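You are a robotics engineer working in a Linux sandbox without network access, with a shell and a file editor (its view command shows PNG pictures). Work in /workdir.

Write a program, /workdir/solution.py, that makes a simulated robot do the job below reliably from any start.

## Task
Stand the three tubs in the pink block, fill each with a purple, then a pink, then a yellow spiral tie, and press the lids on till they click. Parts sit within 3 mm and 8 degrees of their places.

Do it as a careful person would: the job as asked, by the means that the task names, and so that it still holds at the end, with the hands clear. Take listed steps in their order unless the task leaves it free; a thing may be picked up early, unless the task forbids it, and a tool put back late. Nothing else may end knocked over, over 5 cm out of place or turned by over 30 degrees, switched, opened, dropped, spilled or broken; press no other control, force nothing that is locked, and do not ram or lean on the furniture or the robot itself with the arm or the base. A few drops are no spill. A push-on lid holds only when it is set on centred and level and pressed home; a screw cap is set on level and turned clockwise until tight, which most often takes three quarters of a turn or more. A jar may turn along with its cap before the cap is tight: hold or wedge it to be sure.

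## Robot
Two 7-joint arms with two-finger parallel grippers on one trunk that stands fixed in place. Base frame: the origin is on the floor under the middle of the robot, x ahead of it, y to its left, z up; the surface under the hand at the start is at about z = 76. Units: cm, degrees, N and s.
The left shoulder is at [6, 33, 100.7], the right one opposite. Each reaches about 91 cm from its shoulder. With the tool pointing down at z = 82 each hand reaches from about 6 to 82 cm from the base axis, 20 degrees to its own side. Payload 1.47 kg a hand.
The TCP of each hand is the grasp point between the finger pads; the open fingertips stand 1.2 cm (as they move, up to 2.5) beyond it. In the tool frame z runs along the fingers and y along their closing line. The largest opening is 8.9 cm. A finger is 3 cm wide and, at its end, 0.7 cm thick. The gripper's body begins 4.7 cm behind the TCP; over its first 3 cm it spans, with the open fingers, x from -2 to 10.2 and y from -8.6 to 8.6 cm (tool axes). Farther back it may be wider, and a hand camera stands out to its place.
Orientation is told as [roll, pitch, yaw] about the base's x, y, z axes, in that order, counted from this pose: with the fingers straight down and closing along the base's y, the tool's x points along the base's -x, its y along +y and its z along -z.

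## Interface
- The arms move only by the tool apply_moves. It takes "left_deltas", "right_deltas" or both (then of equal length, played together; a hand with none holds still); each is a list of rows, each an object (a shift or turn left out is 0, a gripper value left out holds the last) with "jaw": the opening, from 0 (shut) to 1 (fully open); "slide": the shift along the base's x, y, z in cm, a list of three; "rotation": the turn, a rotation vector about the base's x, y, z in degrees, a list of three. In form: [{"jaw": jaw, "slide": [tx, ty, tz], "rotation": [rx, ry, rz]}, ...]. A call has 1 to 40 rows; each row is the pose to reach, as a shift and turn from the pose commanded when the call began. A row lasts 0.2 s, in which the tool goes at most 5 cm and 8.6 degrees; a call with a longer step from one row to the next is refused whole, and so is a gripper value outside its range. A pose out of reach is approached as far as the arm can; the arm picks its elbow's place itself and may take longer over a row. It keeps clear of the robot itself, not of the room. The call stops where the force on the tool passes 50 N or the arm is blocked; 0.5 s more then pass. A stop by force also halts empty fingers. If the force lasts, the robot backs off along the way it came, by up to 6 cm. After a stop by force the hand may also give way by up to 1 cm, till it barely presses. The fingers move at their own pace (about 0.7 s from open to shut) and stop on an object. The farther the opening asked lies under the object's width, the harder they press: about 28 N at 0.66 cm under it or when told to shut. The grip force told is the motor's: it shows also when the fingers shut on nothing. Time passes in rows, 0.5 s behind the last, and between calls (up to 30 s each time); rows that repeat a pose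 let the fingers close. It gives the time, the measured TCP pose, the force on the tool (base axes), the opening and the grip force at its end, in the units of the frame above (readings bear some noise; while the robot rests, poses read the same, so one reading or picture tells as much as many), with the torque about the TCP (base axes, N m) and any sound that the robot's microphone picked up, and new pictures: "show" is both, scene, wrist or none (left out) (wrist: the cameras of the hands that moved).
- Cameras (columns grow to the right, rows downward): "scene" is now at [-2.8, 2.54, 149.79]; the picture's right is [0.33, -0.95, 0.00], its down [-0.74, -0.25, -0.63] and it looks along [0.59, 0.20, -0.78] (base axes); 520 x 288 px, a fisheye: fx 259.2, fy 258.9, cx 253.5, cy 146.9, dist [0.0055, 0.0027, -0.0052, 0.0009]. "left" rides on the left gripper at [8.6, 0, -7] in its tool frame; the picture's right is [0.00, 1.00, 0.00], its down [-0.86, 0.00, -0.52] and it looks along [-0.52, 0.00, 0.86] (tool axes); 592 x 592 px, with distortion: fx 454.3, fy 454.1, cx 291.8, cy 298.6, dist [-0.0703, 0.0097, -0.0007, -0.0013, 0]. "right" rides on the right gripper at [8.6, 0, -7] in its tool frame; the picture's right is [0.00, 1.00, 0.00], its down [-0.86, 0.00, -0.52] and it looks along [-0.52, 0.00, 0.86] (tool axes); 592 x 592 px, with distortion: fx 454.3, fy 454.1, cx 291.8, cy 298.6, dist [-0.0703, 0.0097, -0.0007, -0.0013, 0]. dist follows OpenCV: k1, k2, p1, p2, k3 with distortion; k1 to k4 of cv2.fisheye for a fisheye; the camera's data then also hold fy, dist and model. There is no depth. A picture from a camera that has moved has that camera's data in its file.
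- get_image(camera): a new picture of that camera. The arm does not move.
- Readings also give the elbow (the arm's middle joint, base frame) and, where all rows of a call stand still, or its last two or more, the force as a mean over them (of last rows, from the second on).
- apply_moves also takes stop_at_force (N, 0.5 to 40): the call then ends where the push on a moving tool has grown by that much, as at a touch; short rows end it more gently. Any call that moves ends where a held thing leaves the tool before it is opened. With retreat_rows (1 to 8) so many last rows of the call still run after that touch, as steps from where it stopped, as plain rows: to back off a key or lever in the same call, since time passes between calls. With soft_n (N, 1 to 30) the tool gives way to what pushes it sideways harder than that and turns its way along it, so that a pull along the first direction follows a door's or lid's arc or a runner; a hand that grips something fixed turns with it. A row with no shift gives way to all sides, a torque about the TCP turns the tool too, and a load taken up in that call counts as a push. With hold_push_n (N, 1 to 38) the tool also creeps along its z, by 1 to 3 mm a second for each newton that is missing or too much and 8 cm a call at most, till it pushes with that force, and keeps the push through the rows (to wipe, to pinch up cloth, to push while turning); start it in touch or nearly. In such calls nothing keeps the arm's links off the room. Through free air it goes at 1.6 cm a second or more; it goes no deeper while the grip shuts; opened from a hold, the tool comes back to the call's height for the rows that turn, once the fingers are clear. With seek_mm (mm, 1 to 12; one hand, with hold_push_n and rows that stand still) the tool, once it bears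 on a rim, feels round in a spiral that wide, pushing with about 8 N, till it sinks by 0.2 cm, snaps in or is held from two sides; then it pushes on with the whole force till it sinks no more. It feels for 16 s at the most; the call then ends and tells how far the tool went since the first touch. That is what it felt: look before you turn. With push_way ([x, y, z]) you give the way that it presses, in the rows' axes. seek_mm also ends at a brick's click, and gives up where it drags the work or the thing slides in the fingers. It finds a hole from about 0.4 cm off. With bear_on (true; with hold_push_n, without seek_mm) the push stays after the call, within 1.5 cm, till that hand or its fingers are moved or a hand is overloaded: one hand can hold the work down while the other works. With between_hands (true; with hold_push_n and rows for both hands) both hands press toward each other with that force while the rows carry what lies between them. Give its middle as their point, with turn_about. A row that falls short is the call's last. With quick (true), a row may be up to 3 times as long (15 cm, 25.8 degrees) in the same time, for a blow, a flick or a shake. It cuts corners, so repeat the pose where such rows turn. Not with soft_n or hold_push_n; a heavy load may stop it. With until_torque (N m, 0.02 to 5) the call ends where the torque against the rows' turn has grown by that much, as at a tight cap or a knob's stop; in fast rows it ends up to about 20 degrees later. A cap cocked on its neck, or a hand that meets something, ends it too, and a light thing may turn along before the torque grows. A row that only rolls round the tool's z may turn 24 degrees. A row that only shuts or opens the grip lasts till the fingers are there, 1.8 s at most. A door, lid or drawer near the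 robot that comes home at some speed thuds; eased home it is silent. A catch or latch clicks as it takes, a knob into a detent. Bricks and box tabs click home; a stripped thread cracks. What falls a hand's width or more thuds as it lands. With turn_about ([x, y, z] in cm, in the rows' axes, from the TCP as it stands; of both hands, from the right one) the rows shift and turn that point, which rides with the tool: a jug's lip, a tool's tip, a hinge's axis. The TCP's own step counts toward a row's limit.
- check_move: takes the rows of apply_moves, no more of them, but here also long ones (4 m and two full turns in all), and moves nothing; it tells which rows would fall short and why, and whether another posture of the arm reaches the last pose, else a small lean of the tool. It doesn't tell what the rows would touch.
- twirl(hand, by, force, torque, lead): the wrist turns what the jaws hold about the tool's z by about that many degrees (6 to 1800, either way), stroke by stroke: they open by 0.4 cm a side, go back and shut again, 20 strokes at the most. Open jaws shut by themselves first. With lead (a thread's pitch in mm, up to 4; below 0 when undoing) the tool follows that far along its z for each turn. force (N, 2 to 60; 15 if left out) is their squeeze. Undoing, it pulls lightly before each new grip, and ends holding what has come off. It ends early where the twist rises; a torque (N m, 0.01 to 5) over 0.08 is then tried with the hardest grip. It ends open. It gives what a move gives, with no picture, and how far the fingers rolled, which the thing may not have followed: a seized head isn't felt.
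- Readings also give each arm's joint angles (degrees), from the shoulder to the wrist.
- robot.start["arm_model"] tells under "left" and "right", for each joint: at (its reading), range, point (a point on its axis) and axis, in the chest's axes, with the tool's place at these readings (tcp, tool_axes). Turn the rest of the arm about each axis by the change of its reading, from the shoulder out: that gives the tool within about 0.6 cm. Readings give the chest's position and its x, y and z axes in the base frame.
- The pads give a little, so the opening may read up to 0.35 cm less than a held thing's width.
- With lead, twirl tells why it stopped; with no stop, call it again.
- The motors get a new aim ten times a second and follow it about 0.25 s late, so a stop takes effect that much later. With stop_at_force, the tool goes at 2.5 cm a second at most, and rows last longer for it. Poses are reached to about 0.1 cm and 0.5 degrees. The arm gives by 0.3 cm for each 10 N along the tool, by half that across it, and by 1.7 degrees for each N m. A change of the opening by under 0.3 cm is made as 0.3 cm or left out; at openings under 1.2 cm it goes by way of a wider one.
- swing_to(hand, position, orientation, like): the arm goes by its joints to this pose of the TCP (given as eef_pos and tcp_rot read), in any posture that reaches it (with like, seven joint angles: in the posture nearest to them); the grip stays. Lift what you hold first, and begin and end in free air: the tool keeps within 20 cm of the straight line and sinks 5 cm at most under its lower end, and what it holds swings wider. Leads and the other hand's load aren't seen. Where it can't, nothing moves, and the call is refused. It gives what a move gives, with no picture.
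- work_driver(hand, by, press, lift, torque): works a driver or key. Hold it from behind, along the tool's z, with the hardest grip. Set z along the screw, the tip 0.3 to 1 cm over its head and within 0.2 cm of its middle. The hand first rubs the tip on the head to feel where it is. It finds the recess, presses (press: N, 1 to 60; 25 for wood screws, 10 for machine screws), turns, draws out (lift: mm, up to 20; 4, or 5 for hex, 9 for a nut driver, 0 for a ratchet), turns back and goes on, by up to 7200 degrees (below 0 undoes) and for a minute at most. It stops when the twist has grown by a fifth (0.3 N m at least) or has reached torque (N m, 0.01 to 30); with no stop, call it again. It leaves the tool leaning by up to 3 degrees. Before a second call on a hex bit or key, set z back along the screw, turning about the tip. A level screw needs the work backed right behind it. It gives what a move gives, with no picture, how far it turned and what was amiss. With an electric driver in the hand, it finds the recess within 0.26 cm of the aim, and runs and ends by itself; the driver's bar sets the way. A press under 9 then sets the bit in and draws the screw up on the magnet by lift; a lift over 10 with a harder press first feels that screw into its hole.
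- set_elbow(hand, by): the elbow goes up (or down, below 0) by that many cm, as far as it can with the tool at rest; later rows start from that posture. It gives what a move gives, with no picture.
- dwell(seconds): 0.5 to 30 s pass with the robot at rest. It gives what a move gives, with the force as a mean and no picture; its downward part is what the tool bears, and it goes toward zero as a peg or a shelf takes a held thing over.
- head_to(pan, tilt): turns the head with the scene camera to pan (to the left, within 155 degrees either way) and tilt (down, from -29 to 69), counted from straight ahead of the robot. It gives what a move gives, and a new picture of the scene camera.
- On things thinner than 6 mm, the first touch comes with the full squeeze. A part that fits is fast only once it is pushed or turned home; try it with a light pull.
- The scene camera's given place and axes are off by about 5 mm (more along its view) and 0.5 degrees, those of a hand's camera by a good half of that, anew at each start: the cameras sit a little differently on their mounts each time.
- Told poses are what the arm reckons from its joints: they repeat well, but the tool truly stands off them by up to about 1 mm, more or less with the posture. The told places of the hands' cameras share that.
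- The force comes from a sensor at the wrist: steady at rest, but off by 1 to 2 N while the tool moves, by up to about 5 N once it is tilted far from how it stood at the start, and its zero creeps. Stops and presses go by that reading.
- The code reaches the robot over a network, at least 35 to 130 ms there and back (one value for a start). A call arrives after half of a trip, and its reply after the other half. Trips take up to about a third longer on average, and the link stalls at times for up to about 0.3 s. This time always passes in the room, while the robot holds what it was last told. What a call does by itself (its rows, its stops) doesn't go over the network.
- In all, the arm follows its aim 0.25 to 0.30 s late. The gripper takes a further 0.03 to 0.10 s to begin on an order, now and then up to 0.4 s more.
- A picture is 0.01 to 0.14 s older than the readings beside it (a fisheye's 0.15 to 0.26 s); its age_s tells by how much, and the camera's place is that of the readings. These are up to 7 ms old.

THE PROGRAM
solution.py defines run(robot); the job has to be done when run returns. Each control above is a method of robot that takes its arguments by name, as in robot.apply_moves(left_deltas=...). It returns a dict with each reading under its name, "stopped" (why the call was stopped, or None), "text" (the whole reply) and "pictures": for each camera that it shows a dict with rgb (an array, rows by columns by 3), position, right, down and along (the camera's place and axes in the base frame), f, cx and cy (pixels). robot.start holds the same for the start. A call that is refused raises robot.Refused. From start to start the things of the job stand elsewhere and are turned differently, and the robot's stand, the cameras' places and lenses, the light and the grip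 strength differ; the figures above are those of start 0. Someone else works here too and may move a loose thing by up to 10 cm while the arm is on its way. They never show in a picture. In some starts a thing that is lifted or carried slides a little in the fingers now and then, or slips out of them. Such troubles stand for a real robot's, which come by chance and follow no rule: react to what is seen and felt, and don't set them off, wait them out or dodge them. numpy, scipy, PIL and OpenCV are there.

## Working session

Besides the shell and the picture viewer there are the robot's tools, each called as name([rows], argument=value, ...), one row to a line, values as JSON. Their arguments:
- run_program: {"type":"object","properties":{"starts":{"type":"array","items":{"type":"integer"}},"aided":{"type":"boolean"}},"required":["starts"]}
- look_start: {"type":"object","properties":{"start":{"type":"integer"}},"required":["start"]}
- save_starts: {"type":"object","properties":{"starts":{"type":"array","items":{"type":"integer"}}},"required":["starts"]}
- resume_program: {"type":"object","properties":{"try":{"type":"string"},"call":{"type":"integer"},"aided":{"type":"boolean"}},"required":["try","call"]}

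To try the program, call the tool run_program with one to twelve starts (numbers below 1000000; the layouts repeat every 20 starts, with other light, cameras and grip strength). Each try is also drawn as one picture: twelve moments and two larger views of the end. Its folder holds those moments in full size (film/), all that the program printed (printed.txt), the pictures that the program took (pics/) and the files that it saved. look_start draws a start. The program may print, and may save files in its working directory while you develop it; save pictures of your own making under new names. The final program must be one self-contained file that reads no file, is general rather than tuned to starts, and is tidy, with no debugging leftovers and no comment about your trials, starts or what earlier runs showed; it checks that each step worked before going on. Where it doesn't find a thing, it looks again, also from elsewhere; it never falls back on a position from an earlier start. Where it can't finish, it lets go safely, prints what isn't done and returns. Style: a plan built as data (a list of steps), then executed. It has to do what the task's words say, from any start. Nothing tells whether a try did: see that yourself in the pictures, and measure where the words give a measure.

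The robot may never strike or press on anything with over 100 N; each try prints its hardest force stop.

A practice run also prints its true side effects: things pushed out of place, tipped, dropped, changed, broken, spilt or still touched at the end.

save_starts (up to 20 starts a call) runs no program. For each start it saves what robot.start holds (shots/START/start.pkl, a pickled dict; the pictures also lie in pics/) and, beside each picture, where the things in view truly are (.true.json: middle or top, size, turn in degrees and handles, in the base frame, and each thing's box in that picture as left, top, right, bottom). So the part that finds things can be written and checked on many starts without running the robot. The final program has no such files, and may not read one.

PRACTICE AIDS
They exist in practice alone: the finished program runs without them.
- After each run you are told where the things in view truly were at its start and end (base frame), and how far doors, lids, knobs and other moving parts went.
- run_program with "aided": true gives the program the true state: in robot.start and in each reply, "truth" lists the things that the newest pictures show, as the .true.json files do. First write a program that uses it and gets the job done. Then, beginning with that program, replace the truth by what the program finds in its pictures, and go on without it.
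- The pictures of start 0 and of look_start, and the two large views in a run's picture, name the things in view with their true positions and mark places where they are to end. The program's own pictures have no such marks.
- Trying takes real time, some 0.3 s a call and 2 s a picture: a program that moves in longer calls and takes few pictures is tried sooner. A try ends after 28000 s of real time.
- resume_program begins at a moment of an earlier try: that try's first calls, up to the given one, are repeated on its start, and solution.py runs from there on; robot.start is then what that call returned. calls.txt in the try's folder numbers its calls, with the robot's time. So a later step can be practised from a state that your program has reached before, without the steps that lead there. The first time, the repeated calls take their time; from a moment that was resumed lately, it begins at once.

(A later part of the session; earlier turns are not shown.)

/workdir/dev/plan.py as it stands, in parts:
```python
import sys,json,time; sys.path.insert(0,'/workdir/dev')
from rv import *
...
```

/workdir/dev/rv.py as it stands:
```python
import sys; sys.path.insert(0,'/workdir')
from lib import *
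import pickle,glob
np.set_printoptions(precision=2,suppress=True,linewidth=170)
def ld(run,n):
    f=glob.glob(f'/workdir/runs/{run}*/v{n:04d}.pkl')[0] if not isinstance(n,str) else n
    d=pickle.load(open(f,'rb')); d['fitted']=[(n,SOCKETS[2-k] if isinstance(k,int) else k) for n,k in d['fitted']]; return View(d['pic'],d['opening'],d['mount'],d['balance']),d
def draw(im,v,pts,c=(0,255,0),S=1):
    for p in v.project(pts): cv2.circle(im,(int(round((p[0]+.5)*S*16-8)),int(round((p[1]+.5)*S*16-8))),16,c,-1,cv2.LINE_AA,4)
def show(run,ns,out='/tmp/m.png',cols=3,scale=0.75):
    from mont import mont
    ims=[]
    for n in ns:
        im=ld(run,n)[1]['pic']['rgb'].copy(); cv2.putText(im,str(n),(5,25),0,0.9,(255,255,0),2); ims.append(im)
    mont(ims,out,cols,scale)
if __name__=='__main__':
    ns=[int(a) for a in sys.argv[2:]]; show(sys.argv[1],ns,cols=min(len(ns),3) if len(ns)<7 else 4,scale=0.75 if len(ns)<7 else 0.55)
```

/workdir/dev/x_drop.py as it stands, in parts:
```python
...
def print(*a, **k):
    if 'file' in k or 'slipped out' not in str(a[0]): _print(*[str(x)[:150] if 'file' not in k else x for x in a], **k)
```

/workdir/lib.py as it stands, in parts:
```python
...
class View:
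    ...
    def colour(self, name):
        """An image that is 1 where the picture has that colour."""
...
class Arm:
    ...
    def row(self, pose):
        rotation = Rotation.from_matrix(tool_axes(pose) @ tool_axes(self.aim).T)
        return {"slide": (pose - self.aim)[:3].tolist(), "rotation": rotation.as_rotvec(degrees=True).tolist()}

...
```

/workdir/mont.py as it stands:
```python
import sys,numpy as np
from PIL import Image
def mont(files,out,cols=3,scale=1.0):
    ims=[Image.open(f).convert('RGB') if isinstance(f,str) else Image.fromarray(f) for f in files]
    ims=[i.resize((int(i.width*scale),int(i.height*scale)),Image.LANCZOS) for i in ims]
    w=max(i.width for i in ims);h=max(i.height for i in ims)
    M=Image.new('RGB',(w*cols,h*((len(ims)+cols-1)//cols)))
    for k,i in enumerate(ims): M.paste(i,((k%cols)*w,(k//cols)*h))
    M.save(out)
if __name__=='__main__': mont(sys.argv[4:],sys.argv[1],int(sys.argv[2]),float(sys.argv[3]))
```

run_program(starts=[206,207,208,209], aided=true)

```text
start 206: the program ran to its end; ended at 1195 s after 752 calls; force stops 0; side effects: none; picture: runs/015_start206/film.png
truly, at the start (base frame, cm): counter display block middle [57.9, 11.9, 77.0], turned -91.0 degrees; tie tub middle [48.8, 12.2, 77.8], turned -101.0 degrees; spiral hair tie middle [54.2, 41.4, 76.9], turned 95.0 degrees; spiral hair tie middle [45.9, -17.1, 76.9], turned 103.0 degrees; tie tub middle [60.1, -7.6, 77.8], turned 11.0 degrees; spiral hair tie middle [35.7, -21.3, 76.9], turned 126.0 degrees; spiral hair tie middle [46.4, -23.9, 76.9], turned 160.0 degrees; tie tub middle [43.1, -1.4, 77.8], turned -57.0 degrees; spiral hair tie middle [40.1, -26.5, 76.9], turned -177.0 degrees; spiral hair tie middle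 [39.3, -15.5, 76.9], turned -160.0 degrees; tub lid middle [34.1, 23.6, 76.6], turned -29.0 degrees; tub lid middle [46.9, 21.6, 76.6], turned 89.0 degrees; tub lid middle [37.3, 10.6, 76.6], turned 155.0 degrees; second spiral tie basin middle [41.5, -20.9, 79.0], turned -94.0 degrees
truly, at the end (base frame, cm): 
stand a tub in the middle socket: it is no longer where it was seen
put a purple tie in the right tub: it could not be gripped where it lay
put a purple tie in the middle tub: it had to be dragged clear
put a purple tie in the left tub: row 11 steps farther than a row can; nothing moved
put a pink tie in the right tub: it lies askew on its seat
put a pink tie in the right tub: it lies askew on its seat
put a pink tie in the right tub: it lies askew on its seat
put a pink tie in the right tub: it lies askew on its seat
set a lid on the right tub: it had to be dragged clear
set a lid on the right tub: it could not be gripped where it lay
set a lid on the right tub: it could not be gripped where it lay
set a lid on the right tub: it could not be gripped where it lay
set a lid on the right tub: it could not be gripped where it lay
set a lid on the right tub: it could not be gripped where it lay
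set a lid on the right tub: it could not be gripped where it lay
set a lid on the middle tub: it had to be dragged clear
set a lid on the left tub: it had to be dragged clear
set a lid on the left tub: it had to be dragged clear
set a lid on the left tub: it had to be dragged clear
set a lid on the left tub: it had to be dragged clear
set a lid on the left tub: it had to be dragged clear
set a lid on the left tub: it had to be dragged clear
set a lid on the left tub: it had to be dragged clear
set a lid on the left tub: it had to be dragged clear
Not done: set a lid on the right tub; press the right lid home; set a lid on the left tub; press the left lid home

start 207: the program ran to its end; ended at 1140 s after 690 calls; force stops 0; side effects: none; picture: runs/015_start207/film.png
truly, at the start (base frame, cm): counter display block middle [58.1, 17.9, 77.0], turned -84.0 degrees; tie tub middle [45.2, 28.2, 77.8], turned 40.0 degrees; spiral hair tie middle [48.6, 43.3, 76.9], turned 77.0 degrees; spiral hair tie middle [53.3, -13.4, 76.9], turned 106.0 degrees; spiral hair tie middle [50.1, 54.2, 76.9], turned 111.0 degrees; tie tub middle [48.1, 15.9, 77.8], turned -105.0 degrees; spiral hair tie middle [43.4, -18.2, 76.9], turned 129.0 degrees; spiral hair tie middle [54.2, -20.1, 76.9], turned 163.0 degrees; tie tub middle [66.1, -3.7, 77.8], turned 39.0 degrees; spiral hair tie middle [53.3, 48.2, 76.9], turned 157.0 degrees; spiral hair tie middle [48.1, -23.1, 76.9], turned -174.0 degrees; spiral hair tie middle [46.6, -12.2, 76.9], turned -157.0 degrees; tub lid middle [37.3, 19.6, 76.6], turned 145.0 degrees; tub lid middle [46.4, 4.8, 76.6], turned 84.0 degrees; tub lid middle [37.2, 8.6, 76.6], turned -23.0 degrees; second spiral tie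 basin middle [49.1, -17.4, 79.0], turned -91.0 degrees
truly, at the end (base frame, cm): counter display block middle [58.3, 17.9, 77.0], turned -84.0 degrees; tie tub middle [57.6, 25.7, 78.4], turned 39.0 degrees; spiral hair tie middle [58.6, 17.9, 77.5], turned -176.0 degrees; spiral hair tie middle [55.7, 17.2, 79.8], turned 96.0 degrees; tie tub middle [58.4, 17.9, 78.4], turned -110.0 degrees; spiral hair tie middle [59.1, 10.1, 77.5], turned 125.0 degrees; spiral hair tie middle [58.3, 18.0, 78.4], turned 109.0 degrees; spiral hair tie middle [59.1, 10.1, 79.3], turned -174.0 degrees; tie tub middle [59.2, 10.2, 78.4], turned 37.0 degrees; spiral hair tie middle [57.4, 25.6, 77.5], turned 2.0 degrees; spiral hair tie middle [59.3, 10.4, 78.4], turned -43.0 degrees; spiral hair tie middle [58.3, 17.8, 79.3], turned 148.0 degrees; tub lid middle [37.3, 19.6, 76.6], turned 145.0 degrees; tub lid middle [52.3, 9.2, 77.6], turned 70.0 degrees; tub lid middle [37.2, 8.6, 76.6], turned -23.0 degrees; first spiral tie basin middle [47.6, 49.0, 79.0], turned -103.0 degrees
put a purple tie in the middle tub: it could not be gripped where it lay
put a purple tie in the left tub: row 16 steps farther than a row can; nothing moved
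put a pink tie in the right tub: it lies askew on its seat
put a pink tie in the right tub: it lies askew on its seat
put a pink tie in the left tub: none is in sight
put a pink tie in the left tub: none is in sight
put a pink tie in the left tub: none is in sight
put a pink tie in the left tub: none is in sight
put a pink tie in the left tub: none is in sight
put a pink tie in the left tub: none is in sight
put a pink tie in the left tub: none is in sight
put a pink tie in the left tub: none is in sight
set a lid on the right tub: it had to be dragged clear
set a lid on the right tub: it had to be dragged clear
set a lid on the right tub: it had to be dragged clear
set a lid on the right tub: it had to be dragged clear
set a lid on the right tub: it had to be dragged clear
set a lid on the right tub: it had to be dragged clear
set a lid on the right tub: it had to be dragged clear
set a lid on the middle tub: it had to be dragged clear
set a lid on the middle tub: it had to be dragged clear
set a lid on the middle tub: it had to be dragged clear
set a lid on the middle tub: it had to be dragged clear
set a lid on the middle tub: it had to be dragged clear
set a lid on the middle tub: it had to be dragged clear
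set a lid on the middle tub: it had to be dragged clear
set a lid on the middle tub: it had to be dragged clear
Not done: put a pink tie in the left tub; put a yellow tie in the left tub; set a lid on the right tub; press the right lid home; set a lid on the mid

start 208: the program ran to its end; ended at 1181 s after 720 calls; force stops 0; side effects: none; picture: runs/015_start208/film.png
truly, at the start (base frame, cm): counter display block middle [52.9, 15.1, 77.0], turned 81.0 degrees; tie tub middle [33.3, 18.7, 77.8], turned -70.0 degrees; spiral hair tie middle [46.9, 43.5, 76.9], turned 103.0 degrees; spiral hair tie middle [39.6, -11.8, 76.9], turned 106.0 degrees; tie tub middle [41.9, 27.2, 77.8], turned 132.0 degrees; spiral hair tie middle [29.7, -16.7, 76.9], turned 129.0 degrees; spiral hair tie middle [40.1, 43.5, 76.9], turned 160.0 degrees; spiral hair tie middle [40.6, -18.6, 76.9], turned 163.0 degrees; tie tub middle [41.0, 12.1, 77.8], turned -106.0 degrees; spiral hair tie middle [34.5, -21.6, 76.9], turned -174.0 degrees; spiral hair tie middle [32.9, -10.7, 76.9], turned -157.0 degrees; tub lid middle [26.8, 28.3, 76.6], turned 114.0 degrees; tub lid middle [29.2, 1.8, 76.6], turned -112.0 degrees; tub lid middle [53.9, -7.3, 76.6], turned -104.0 degrees; second spiral tie basin middle [35.4, -15.9, 79.0], turned -91.0 degrees
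truly, at the end (base frame, cm): counter display block middle [53.1, 15.1, 77.0], turned 80.0 degrees; tie tub middle [53.1, 15.2, 78.4], turned -68.0 degrees; spiral hair tie middle [52.9, 15.2, 77.5], turned -27.0 degrees; tie tub middle [54.6, 22.9, 78.4], turned 128.0 degrees; spiral hair tie middle [51.8, 7.4, 77.5], turned 27.0 degrees; spiral hair tie middle [51.7, 24.0, 79.8], turned 93.0 degrees; tie tub middle [51.7, 7.4, 78.4], turned -110.0 degrees; spiral hair tie middle [54.5, 22.8, 77.5], turned 26.0 degrees; tub lid middle [53.1, 15.2, 80.0], turned 104.0 degrees; tub lid middle [51.7, 7.4, 80.0], turned -96.0 degrees; tub lid middle [44.4, 17.1, 76.6], turned 71.0 degrees; first spiral tie basin middle [43.4, 48.2, 79.0], turned -76.0 degrees
put a purple tie in the right tub: it could not be gripped where it lay
put a purple tie in the middle tub: row 25 steps farther than a row can; nothing moved
put a purple tie in the left tub: it is no longer where it was seen
put a purple tie in the left tub: it had to be dragged clear
put a pink tie in the right tub: it had to be dragged clear
put a pink tie in the middle tub: it lies askew on its seat
put a pink tie in the left tub: none is in sight
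put a pink tie in the left tub: none is in sight
put a pink tie in the left tub: none is in sight
put a pink tie in the left tub: none is in sight
put a pink tie in the left tub: none is in sight
put a pink tie in the left tub: none is in sight
put a pink tie in the left tub: none is in sight
set a lid on the right tub: it caught on the edge
set a lid on the middle tub: it had to be dragged clear
set a lid on the middle tub: it had to be dragged clear
set a lid on the middle tub: it had to be dragged clear
set a lid on the middle tub: it had to be dragged clear
set a lid on the middle tub: it had to be dragged clear
Not done: put a pink tie in the left tub; put a yellow tie in the left tub; set a lid on the left tub; press the left lid home

start 209: the program ran to its end; ended at 907 s after 581 calls; force stops 0; side effects: none; picture: runs/015_start209/film.png
truly, at the start (base frame, cm): counter display block middle [48.8, 13.5, 77.0], turned -90.0 degrees; tie tub middle [36.8, 25.3, 77.8], turned -178.0 degrees; spiral hair tie middle [38.6, 43.2, 76.9], turned 59.0 degrees; spiral hair tie middle [39.9, -9.6, 76.9], turned 106.0 degrees; tie tub middle [39.1, 16.3, 77.8], turned -78.0 degrees; spiral hair tie middle [30.0, -14.5, 76.9], turned 129.0 degrees; spiral hair tie middle [33.7, 47.9, 76.9], turned 116.0 degrees; spiral hair tie middle [40.9, -16.4, 76.9], turned 163.0 degrees; tie tub middle [53.4, -5.5, 77.8], turned -102.0 degrees; spiral hair tie middle [44.6, 46.4, 76.9], turned 139.0 degrees; spiral hair tie middle [34.8, -19.4, 76.9], turned -174.0 degrees; spiral hair tie middle [33.2, -8.4, 76.9], turned -157.0 degrees; tub lid middle [27.1, 24.9, 76.6], turned -1.0 degrees; tub lid middle [29.4, 17.1, 76.6], turned -90.0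 degrees; tub lid middle [34.6, 4.2, 76.6], turned -106.0 degrees; second spiral tie basin middle [35.8, -13.7, 79.0], turned -91.0 degrees
truly, at the end (base frame, cm): counter display block middle [48.9, 13.5, 77.0], turned -89.0 degrees; tie tub middle [48.8, 21.2, 78.4], turned -180.0 degrees; spiral hair tie middle [48.8, 13.5, 77.5], turned -158.0 degrees; spiral hair tie middle [42.1, -0.4, 76.5], turned -50.0 degrees; tie tub middle [48.8, 13.4, 78.4], turned -76.0 degrees; spiral hair tie middle [48.9, 5.6, 77.5], turned 134.0 degrees; spiral hair tie middle [33.7, 47.9, 76.9], turned 116.0 degrees; spiral hair tie middle [48.3, -6.0, 76.5], turned 32.0 degrees; tie tub middle [49.1, 5.7, 78.4], turned -104.0 degrees; spiral hair tie middle [48.8, 21.3, 77.5], turned -13.0 degrees; spiral hair tie middle [49.1, 5.6, 78.4], turned -80.0 degrees; spiral hair tie middle [49.1, 5.7, 79.3], turned 95.0 degrees; tub lid middle [27.1, 24.9, 76.6], turned -1.0 degrees; tub lid middle [29.4, 17.1, 76.6], turned -90.0 degrees; tub lid middle [44.3, 5.9, 78.3], turned -140.0 degrees; first spiral tie basin middle [39.4, 48.9, 79.0], turned -121.0 degrees
put a purple tie in the right tub: it could not be gripped where it lay
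put a purple tie in the middle tub: it had to be dragged clear
put a purple tie in the middle tub: it had to be dragged clear
put a purple tie in the middle tub: it had to be dragged clear
put a purple tie in the left tub: row 24 steps farther than a row can; nothing moved
put a pink tie in the right tub: it lies askew on its seat
put a pink tie in the right tub: it lies askew on its seat
put a pink tie in the right tub: it lies askew on its seat
put a pink tie in the middle tub: it could not be gripped where it lay
put a pink tie in the middle tub: it is no longer where it was seen
put a pink tie in the middle tub: it is no longer where it was seen
put a pink tie in the middle tub: it is no longer where it was seen
put a pink tie in the middle tub: it is no longer where it was seen
put a pink tie in the middle tub: it is no longer where it was seen
put a pink tie in the middle tub: it is no longer where it was seen
put a pink tie in the left tub: it is no longer where it was seen
put a pink tie in the left tub: it is no longer where it was seen
put a pink tie in the left tub: it is no longer where it was seen
put a pink tie in the left tub: it is no longer where it was seen
put a pink tie in the left tub: it is no longer where it was seen
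put a pink tie in the left tub: it is no longer where it was seen
put a pink tie in the left tub: it is no longer where it was seen
put a pink tie in the left tub: it is no longer where it was seen
set a lid on the right tub: it had to be dragged clear
set a lid on the right tub: it had to be dragged clear
set a lid on the right tub: it had to be dragged clear
set a lid on the right tub: it had to be dragged clear
set a lid on the right tub: it had to be dragged clear
set a lid on the right tub: it had to be dragged clear
set a lid on the right tub: it had to be dragged clear
Not done: put a pink tie in the middle tub; put a pink tie in the left tub; put a yellow tie in the middle tub; put a yellow tie in the left tub; set
```

```bash
cd /workdir && cat > dev/lg.sh <<'EOF'
#!/bin/bash
# lg.sh RUN FROM TO [regex]
awk -F'[][ ]' -v a=$2 -v b=$3 '$2>=a && $2<=b' /workdir/runs/$1/log.txt | grep -E "${4:-.}" | sed 's/ q \[[^]]*\]//; s/stopped in row.*/STOP/; s/  */ /g' | cut -c1-${W:-170}
EOF
chmod +x dev/lg.sh; for s in 206 207 208 209; do echo == $s; grep -E "DROP|spot_stray -> <|>> gather|>> loosen" runs/015_start$s/log.txt | grep -v ">> loosen" | sed 's/  */ /g; s/>> gather.*/G/; s/spot_stray ->//; s/^\[\([0-9]*\) [0-9.]*\]/\1/; s/ t0.0//' | tr -d "'" | awk '/DROP/{printf "\n"} {printf "%s | ", $0}' | cut -c1-330; echo; done
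```

```text
== 206

92 DROP purple (purple, right) [ 35.5 -16.1 86.9] | 
136 DROP purple (purple, middle) [54.2 12.4 87. ] | 140  <purple [49.09 13.31 76.46] s0.43 err[ 0.19 0.11 -0.04] ttilt 180> | 
210 DROP pink (pink, right) [57.8 4.2 86.9] | 216 G | 
382 DROP pink (pink, middle) [46.9 -9.2 86.9] | 
412 DROP pink (pink, left) [53.9 36.3 86.9] | 
441 DROP yellow (yellow, right) [ 46.5 -15.5 86.9] | 
472 DROP yellow (yellow, middle) [ 41. -11.5 86.9] | 
502 DROP yellow (yellow, left) [56.1 33.5 86.9] | 
530 DROP lid (lid, right) [55.1 4.6 84.8] | 534  <lid [48.19 4.88 76.62] s0.33 err[1.09 0.08 0.03] ttilt 180> | 
632 DROP lid (lid, middle) [59.6 12.6 84.8] | 636  <lid [66.84 17.78 76.62] s0.70 err[ 0.04 -0.02 0.03] ttilt 180> | 687  <lid [53.95 12.93 76.62] s0.51> | 695  <lid [53.68 12.99 76.62] s0.41> | 703  <lid [53.7 12.91 76.62] s0.41> | 711  <lid [53.75 12.99 76.62] s0.41> | 719  <lid [53.65 12.98 76.62] s0.41> | 727  <lid [53.73 13

== 207

84 DROP purple (purple, right) [ 49.9 -14.2 86.9] | 
112 DROP purple (purple, middle) [48.7 41.7 86.9] | 
187 DROP pink (pink, right) [58.3 9.8 87. ] | 
284 DROP pink (pink, middle) [56.6 17.6 87. ] | 290 G | 
506 DROP yellow (yellow, right) [54.4 9.4 86.9] | 
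537 DROP yellow (yellow, middle) [50.2 3.4 86.9] | 
565 DROP lid (lid, right) [58.4 10. 84.8] | 569  <lid [53.19 9.26 76.62] s0.57 err[-0.71 -0.14 -1.38] ttilt 34> | 577  <lid [53. 9.22 76.62] s0.46 err[-0.9 -0.18 -1.38] ttilt 34> | 585  <lid [52.87 9.35 76.62] s0.51 err[-0.83 -0.15 -1.28] ttilt 32> | 593  <lid [52.85 9.34 76.62] s0.54 err[-0.75 -0.16 -1.28] ttilt 31> | 601  <lid

== 208

76 DROP purple (purple, right) [ 40. -15.1 86.9] | 
153 DROP purple (purple, left) [48. 38.7 86.9] | 163  <purple [47.28 41.2 76.88] s0.40 err[ 0.08 0.1 -0.92] ttilt 44> | 
198 DROP pink (pink, right) [37.2 -4.7 86.9] | 202  <pink [38.02 -6.92 76.88] s0.41 ?> | 
239 DROP pink (pink, middle) [51.7 15.2 86.9] | 245 G | 
312 DROP pink (pink, left) [53.2 23. 86.9] | 318 G | 
490 DROP yellow (yellow, right) [ 40.4 -11.3 86.9] | 
523 DROP yellow (yellow, middle) [41.1 -5.4 86.9] | 
552 DROP lid (lid, right) [50.8 4.4 84.8] | 
625 DROP lid (lid, middle) [47.5 16.6 84.7] | 629  <lid [47.12 16.77 76.62] s0.60 err[-0.48 0.17 -1.28] ttilt 150> | 637  <lid [45.56 23.65 76.62] s0.81 ?> | 643  <lid [48.17 30.24 76.62] s0.95 ?> | 649  <lid [50.33 32.39 76.62] s0.97 ?> | 655  <lid [59.07 29.47 76.62] s0.84 ?> | 696 G | 

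== 209

82 DROP purple (purple, right) [29.5 -8.7 86.9] | 
126 DROP purple (purple, middle) [44.3 14. 86.9] | 130  <purple [43.38 13.25 76.46] s0.31 err[-0.52 -0.05 -1.24] ttilt 60> | 138  <purple [42.93 13.35 76.46] s0.29 err[-0.87 -0.05 -1.14] ttilt 59> | 146  <purple [42. 13.3 76.46] s0.56 err[ 0.2 -0.1 -1.34] ttilt 90> | 
212 DROP pink (pink, right) [48.9 5.6 87. ] | 218 G | 
345 DROP pink (pink, middle) [40.1 -1.4 87. ] | 
487 DROP yellow (yellow, right) [46.5 -6.2 86.9] | 
520 DROP lid (lid, right) [48.1 5.6 84.8] | 524  <lid [43.46 6.01 76.62] s0.36 err[-0.84 0.01 -1.88] ttilt 50> | 532  <lid [43.2 5.94 76.62] s0.27 err[-1.1 -0.06 -1.78] ttilt 48> | 540  <lid [43.17 5.91 76.62] s0.29 err[-1.13 -0.09 -1.78] ttilt 46> | 548  <lid [43.18 5.91 76.62] s0.29 err[-1.12 -0.09 -1.78] ttilt 45> | 556  <lid
```

```bash
cd /workdir && dev/lg.sh 015_start207 569 577 'mv|loosen'; echo; dev/lg.sh 015_start206 536 556 'mv|loosen|find_again'; echo; dev/lg.sh 015_start206 214 372 'inspect|push' | awk 'NR<9 || NR>34'; echo; dev/lg.sh 015_start209 345 385 'choose|note_parts|!! pick' ; python3 - <<'EOF'
import sys; sys.path.insert(0,'/workdir/dev')
from rv import *
from mont import mont
ims=[]
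def near(r,n):
    return min(glob.glob(f'/workdir/runs/015_start{r}/v*.pkl'),key=lambda f:abs(int(f[-8:-4])-n))
for r,n in [(206,216),(206,240),(206,534),(206,687),(207,569),(208,316),(208,330),(208,637),(209,365),(209,524),(207,290),(209,146)]:
    f=near(r,n); im=ld('',f)[1]['pic']['rgb'].copy(); cv2.putText(im,f'{r} {f[-8:-4]}',(5,25),0,0.9,(255,255,0),2); ims.append(im)
mont(ims,'/tmp/m.png',4,0.7)
EOF
```

```text
[569 913.5] >> loosen ( <lid [53.19 9.26 76.62] s0.57 t0.0 err[-0.71 -0.14 -1.38] ttilt 34>)
[570 916.2] mv l 4 [52.61, 9.33, 84.72] [0.1, 0.0, 3.1] F [-0.3, 0.0, 0.1] o 2.36 0.1 
[571 918.9] mv l 14 [52.64, 9.3, 81.45] [0.1, 0.0, 3.2] F [-0.5, 0.5, 0.6] o 2.4 0.3 STOP
[572 924.3] mv l 24 [49.16, 9.35, 79.1] [0.1, 0.0, 3.1] F [0.2, -0.1, -0.2] o 2.36 0.1 
[573 925.5] mv l 3 [49.17, 9.33, 81.13] [0.0, 0.0, 3.1] F [0.1, -0.3, -0.3] o 2.36 0.1 
[574 927.2] mv l 5 [49.18, 9.27, 88.08] [0.0, -0.1, 3.2] F [-0.2, 0.0, -0.4] o 2.36 0.2 
[575 928.4] mv l 3 [49.14, 9.28, 95.98] [0.0, -0.1, 3.1] F [-0.2, -0.2, -0.3] o 8.88 0.2 
[577 928.4] >> loosen ( <lid [53. 9.22 76.62] s0.46 t0.0 err[-0.9 -0.18 -1.38] ttilt 34>)

[536 828.0] mv l 14 [48.25, 4.9, 79.73] [-0.2, 0.2, 4.4] F [-0.2, 0.0, 1.3] o 2.4 0.0 STOP
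[537 833.4] mv l 24 [44.74, 4.88, 79.71] [-0.1, -0.1, 4.3] F [0.4, -0.2, 3.4] o 2.43 0.3 
[538 834.5] mv l 3 [44.72, 4.87, 81.68] [-0.2, 0.0, 4.4] F [-0.3, -0.2, 0.6] o 2.4 0.0 
[539 836.1] mv l 5 [44.74, 4.93, 87.97] [-0.2, 0.0, 4.4] F [-0.3, -0.7, 0.6] o 2.4 0.1 
[540 837.3] mv l 3 [44.68, 4.92, 96.03] [-0.3, -0.1, 4.4] F [-0.1, -0.5, 0.5] o 8.9 0.1 
[543 839.8] mv l 4 [44.29, 4.62, 86.4] [0.0, 0.0, -2.6] F [-0.2, -0.8, 0.5] o 6.46 0.1 
[544 839.8] find_again -> <lid [44.45 4.64 76.62] s0.87 t0.0 err[0.05 0.04 0.03] ttilt 180>
[545 841.2] mv l 2 [44.3, 4.64, 86.42] [0.0, 0.0, -2.5] F [-0.2, -1.0, 0.3] o 6.46 0.1 
[545 841.2] >> loosen ( <lid [44.45 4.64 76.62] s0.87 t0.0 err[0.05 0.04 0.03] ttilt 180>)
[546 842.4] mv l 2 [46.45, 4.68, 84.69] [0.4, 0.0, 1.6] F [-0.3, -0.8, 0.4] o 2.37 0.0 
[547 845.9] mv l 14 [46.45, 4.66, 79.73] [0.4, 0.0, 1.6] F [-0.1, -0.5, 1.5] o 2.37 0.0 STOP
[548 851.3] mv l 24 [49.92, 4.67, 79.71] [0.4, 0.0, 1.6] F [-0.5, 0.0, 2.9] o 2.37 0.1 
[549 852.5] mv l 3 [49.95, 4.67, 81.64] [0.4, 0.0, 1.6] F [-0.4, -0.7, 0.8] o 2.37 0.1 
[550 854.1] mv l 5 [49.94, 4.64, 88.01] [0.4, 0.0, 1.6] F [-0.2, 0.1, 0.3] o 2.37 0.0 
[551 855.3] mv l 3 [49.96, 4.73, 96.1] [0.3, -0.1, 1.6] F [-0.3, -0.5, 0.6] o 8.9 0.1 
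[554 857.8] mv l 4 [46.65, 4.55, 86.39] [-0.2, 0.2, -1.2] F [-0.3, -0.8, 0.6] o 6.43 0.1 
[555 857.8] find_again -> <lid [46.82 4.57 76.62] s0.68 t0.0 err[0.12 0.07 0.03] ttilt 180>
[556 859.2] mv l 2 [46.63, 4.55, 86.44] [-0.2, 0.1, -1.2] F [0.2, -0.7, 0.7] o 6.46 0.1 
[556 859.2] >> loosen ( <lid [46.82 4.57 76.62] s0.68 t0.0 err[0.12 0.07 0.03] ttilt 180>)

[216 334.4] inspect -> None
[228 358.0] inspect -> None
[232 365.5] push -> 2.10
[234 366.9] inspect -> <pink [58.18 4.14 78.44] s0.32 t0.0 err[ 0.08 0.04 -0.46] ttilt 146>
[239 377.4] push -> 1.21
[241 378.8] inspect -> <pink [58.19 4.15 78.45] s0.31 t0.0 err[ 0.09 0.05 -0.45] ttilt 146>
[246 389.1] push -> 1.20
[252 394.2] inspect -> <pink [58.18 4.17 78.45] s0.31 t0.0 err[ 0.08 0.07 -0.45] ttilt 146>
[360 569.7] push -> 1.18
[362 571.1] inspect -> <pink [58.07 4.25 78.43] s0.32 t0.0 err[ 0.07 0.05 -0.47] ttilt 148>
[367 581.4] push -> 1.18
[369 582.8] inspect -> <pink [58.08 4.22 78.43] s0.31 t0.0 err[ 0.08 0.02 -0.47] ttilt 148>

[348 563.9] note_parts -> (<pink [39.54 2.05 76.46] s0.64 t0.0 err[-0.06 -0.05 -0.04] ttilt 0> <lid [34.53 4.26 76.62] s0.92 t0.0 err[-0.07 0.06 0.03] ttilt 0>)
[348 563.9] choose -> <pink [39.54 2.05 76.46] s0.64 t0.0 err[-0.06 -0.05 -0.04] ttilt 0>
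[353 569.1] note_parts -> (<pink [39.51 2.05 76.46] s0.68 t0.0 err[-0.09 -0.05 -0.04] ttilt 0> <lid [34.49 4.2 76.62] s0.80 t0.0 err[-0.11 -0. 0.03] ttilt 0>)
[355 572.7] note_parts -> (<pink [39.59 2.09 76.46] s0.64 t0.0 err[-0.01 -0.01 -0.04] ttilt 0> <lid [34.54 4.23 76.62] s0.78 t0.0 err[-0.06 0.03 0.03] ttilt 0>)
[361 587.4] !! pick it could not be gripped where it lay
[364 590.2] note_parts -> (<pink [41.97 -0.36 76.46] s0.61 t0.0 err[-0.13 0.04 -0.04] ttilt 0> <lid [34.52 4.22 76.62] s0.85 t0.0 err[-0.08 0.02 0.03] ttilt 0>)
[364 590.2] choose -> <pink [41.97 -0.36 76.46] s0.61 t0.0 err[-0.13 0.04 -0.04] ttilt 0>
[367 592.6] note_parts -> (<pink [42.03 -0.34 76.46] s0.46 t0.0 err[-0.07 0.06 -0.04] ttilt 0> <lid [34.56 4.21 76.62] s0.82 t0.0 err[-0.04 0.01 0.03] ttilt 0>)
[369 596.4] note_parts -> ()
[369 596.4] !! pick it is no longer where it was seen
[372 599.5] note_parts -> (<pink [41.96 -0.36 76.46] s0.61 t0.0 err[-0.14 0.04 -0.04] ttilt 0> <lid [34.53 4.22 76.62] s0.82 t0.0 err[-0.07 0.02 0.03] ttilt 0>)
[372 599.5] choose -> <pink [41.96 -0.36 76.46] s0.61 t0.0 err[-0.14 0.04 -0.04] ttilt 0>
[375 602.0] note_parts -> (<pink [42.01 -0.32 76.46] s0.45 t0.0 err[-0.09 0.08 -0.04] ttilt 0> <lid [34.54 4.24 76.62] s0.80 t0.0 err[-0.06 0.04 0.03] ttilt 0>)
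[377 605.7] note_parts -> ()
[377 605.7] !! pick it is no longer where it was seen
[380 608.9] note_parts -> (<pink [41.98 -0.38 76.46] s0.61 t0.0 err[-0.12 0.02 -0.04] ttilt 0> <lid [34.53 4.2 76.62] s0.82 t0.0 err[-0.07 -0. 0.03] ttilt 0>)
[380 608.9] choose -> <pink [41.98 -0.38 76.46] s0.61 t0.0 err[-0.12 0.02 -0.04] ttilt 0>
[383 611.4] note_parts -> (<pink [42.02 -0.34 76.46] s0.44 t0.0 err[-0.08 0.06 -0.04] ttilt 0> <lid [34.56 4.21 76.62] s0.82 t0.0 err[-0.04 0.01 0.03] ttilt 0>)
[385 615.1] note_parts -> ()
[385 615.1] !! pick it is no longer where it was seen
```

View /tmp/m.png

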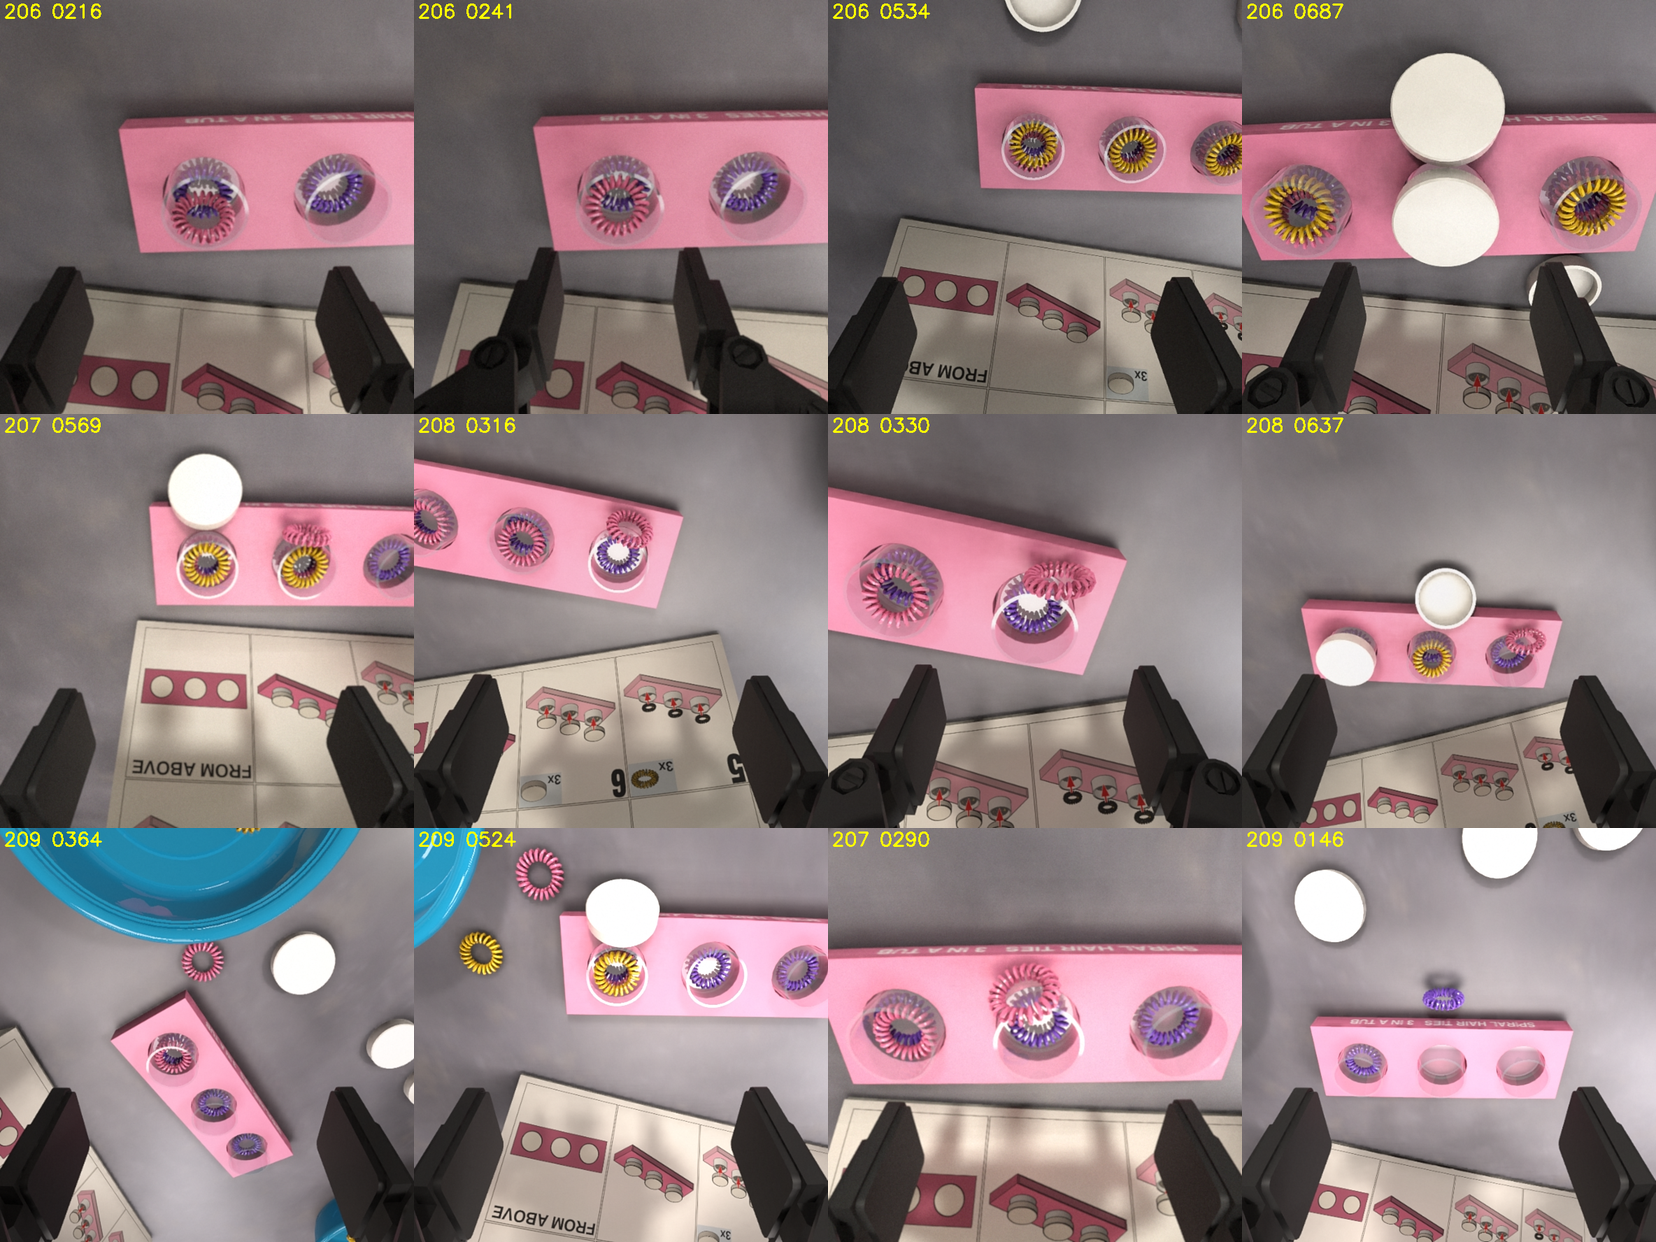

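```bash
cd /workdir && dev/lg.sh 015_start206 533 556 'note_parts' | cut -c1-170; python3 - <<'EOF'
import sys; sys.path.insert(0,'/workdir/dev')
from rv import *
from mont import mont
v,d=ld('015_start206',544); print(d['basins'],d['card'],d['block'])
ims=[]
def near(r,n):
    return min(glob.glob(f'/workdir/runs/015_start{r}/v*.pkl'),key=lambda f:abs(int(f[-8:-4])-n))
for r,n,c in [(206,214,'pink'),(207,569,'pink'),(208,316,'pink'),(209,146,'pink'),(207,288,'pink'),(208,637,'lid'),(209,524,'lid'),(206,687,'lid')]:
    f=near(r,n); v,d=ld('',f); im=d['pic']['rgb'].copy(); m=v.colour(c)[...,None]; im=(im*0.5*(1-m)+m*np.array([0,255,0])).astype(np.uint8)[:400]; cv2.putText(im,f'{r} {f[-8:-4]}',(5,25),0,0.9,(255,255,0),2); ims.append(im)
mont(ims,'/tmp/m.png',4,0.65)
EOF
```

```text
[533 821.7] note_parts -> ()
[541 837.3] note_parts -> (<lid [44.32 4.65 76.62] s0.92 t0.0 err[-0.08 0.05 0.03] ttilt 180> <lid [46.85 21.77 76.62] s0.83 t0.0 err[-0.05 0.17 0.03] ttilt 0>)
[544 839.8] note_parts -> (<tub [42.93 4.74 77.8 ] s0.43 t0.0 ?>)
[552 855.3] note_parts -> (<lid [46.67 4.57 76.62] s0.92 t0.0 err[-0.03 0.07 0.03] ttilt 180>)
[555 857.8] note_parts -> (<tub [45.3 4.59 77.8 ] s0.42 t0.0 ?>)
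[(array([ 41.1 , -20.49]), np.float64(0.5546279516266672)), (array([51.94, 46.61]), np.float64(0.5666055502285028))] (array([69.85, 12.15, 76.  ]), np.float64(-10.327272727272726)) {'top': array([57.8 , 12.1 , 77.99]), 'yaw': np.float64(-0.8674089995579062), 'score': np.float64(0.45915492957746473)}
```

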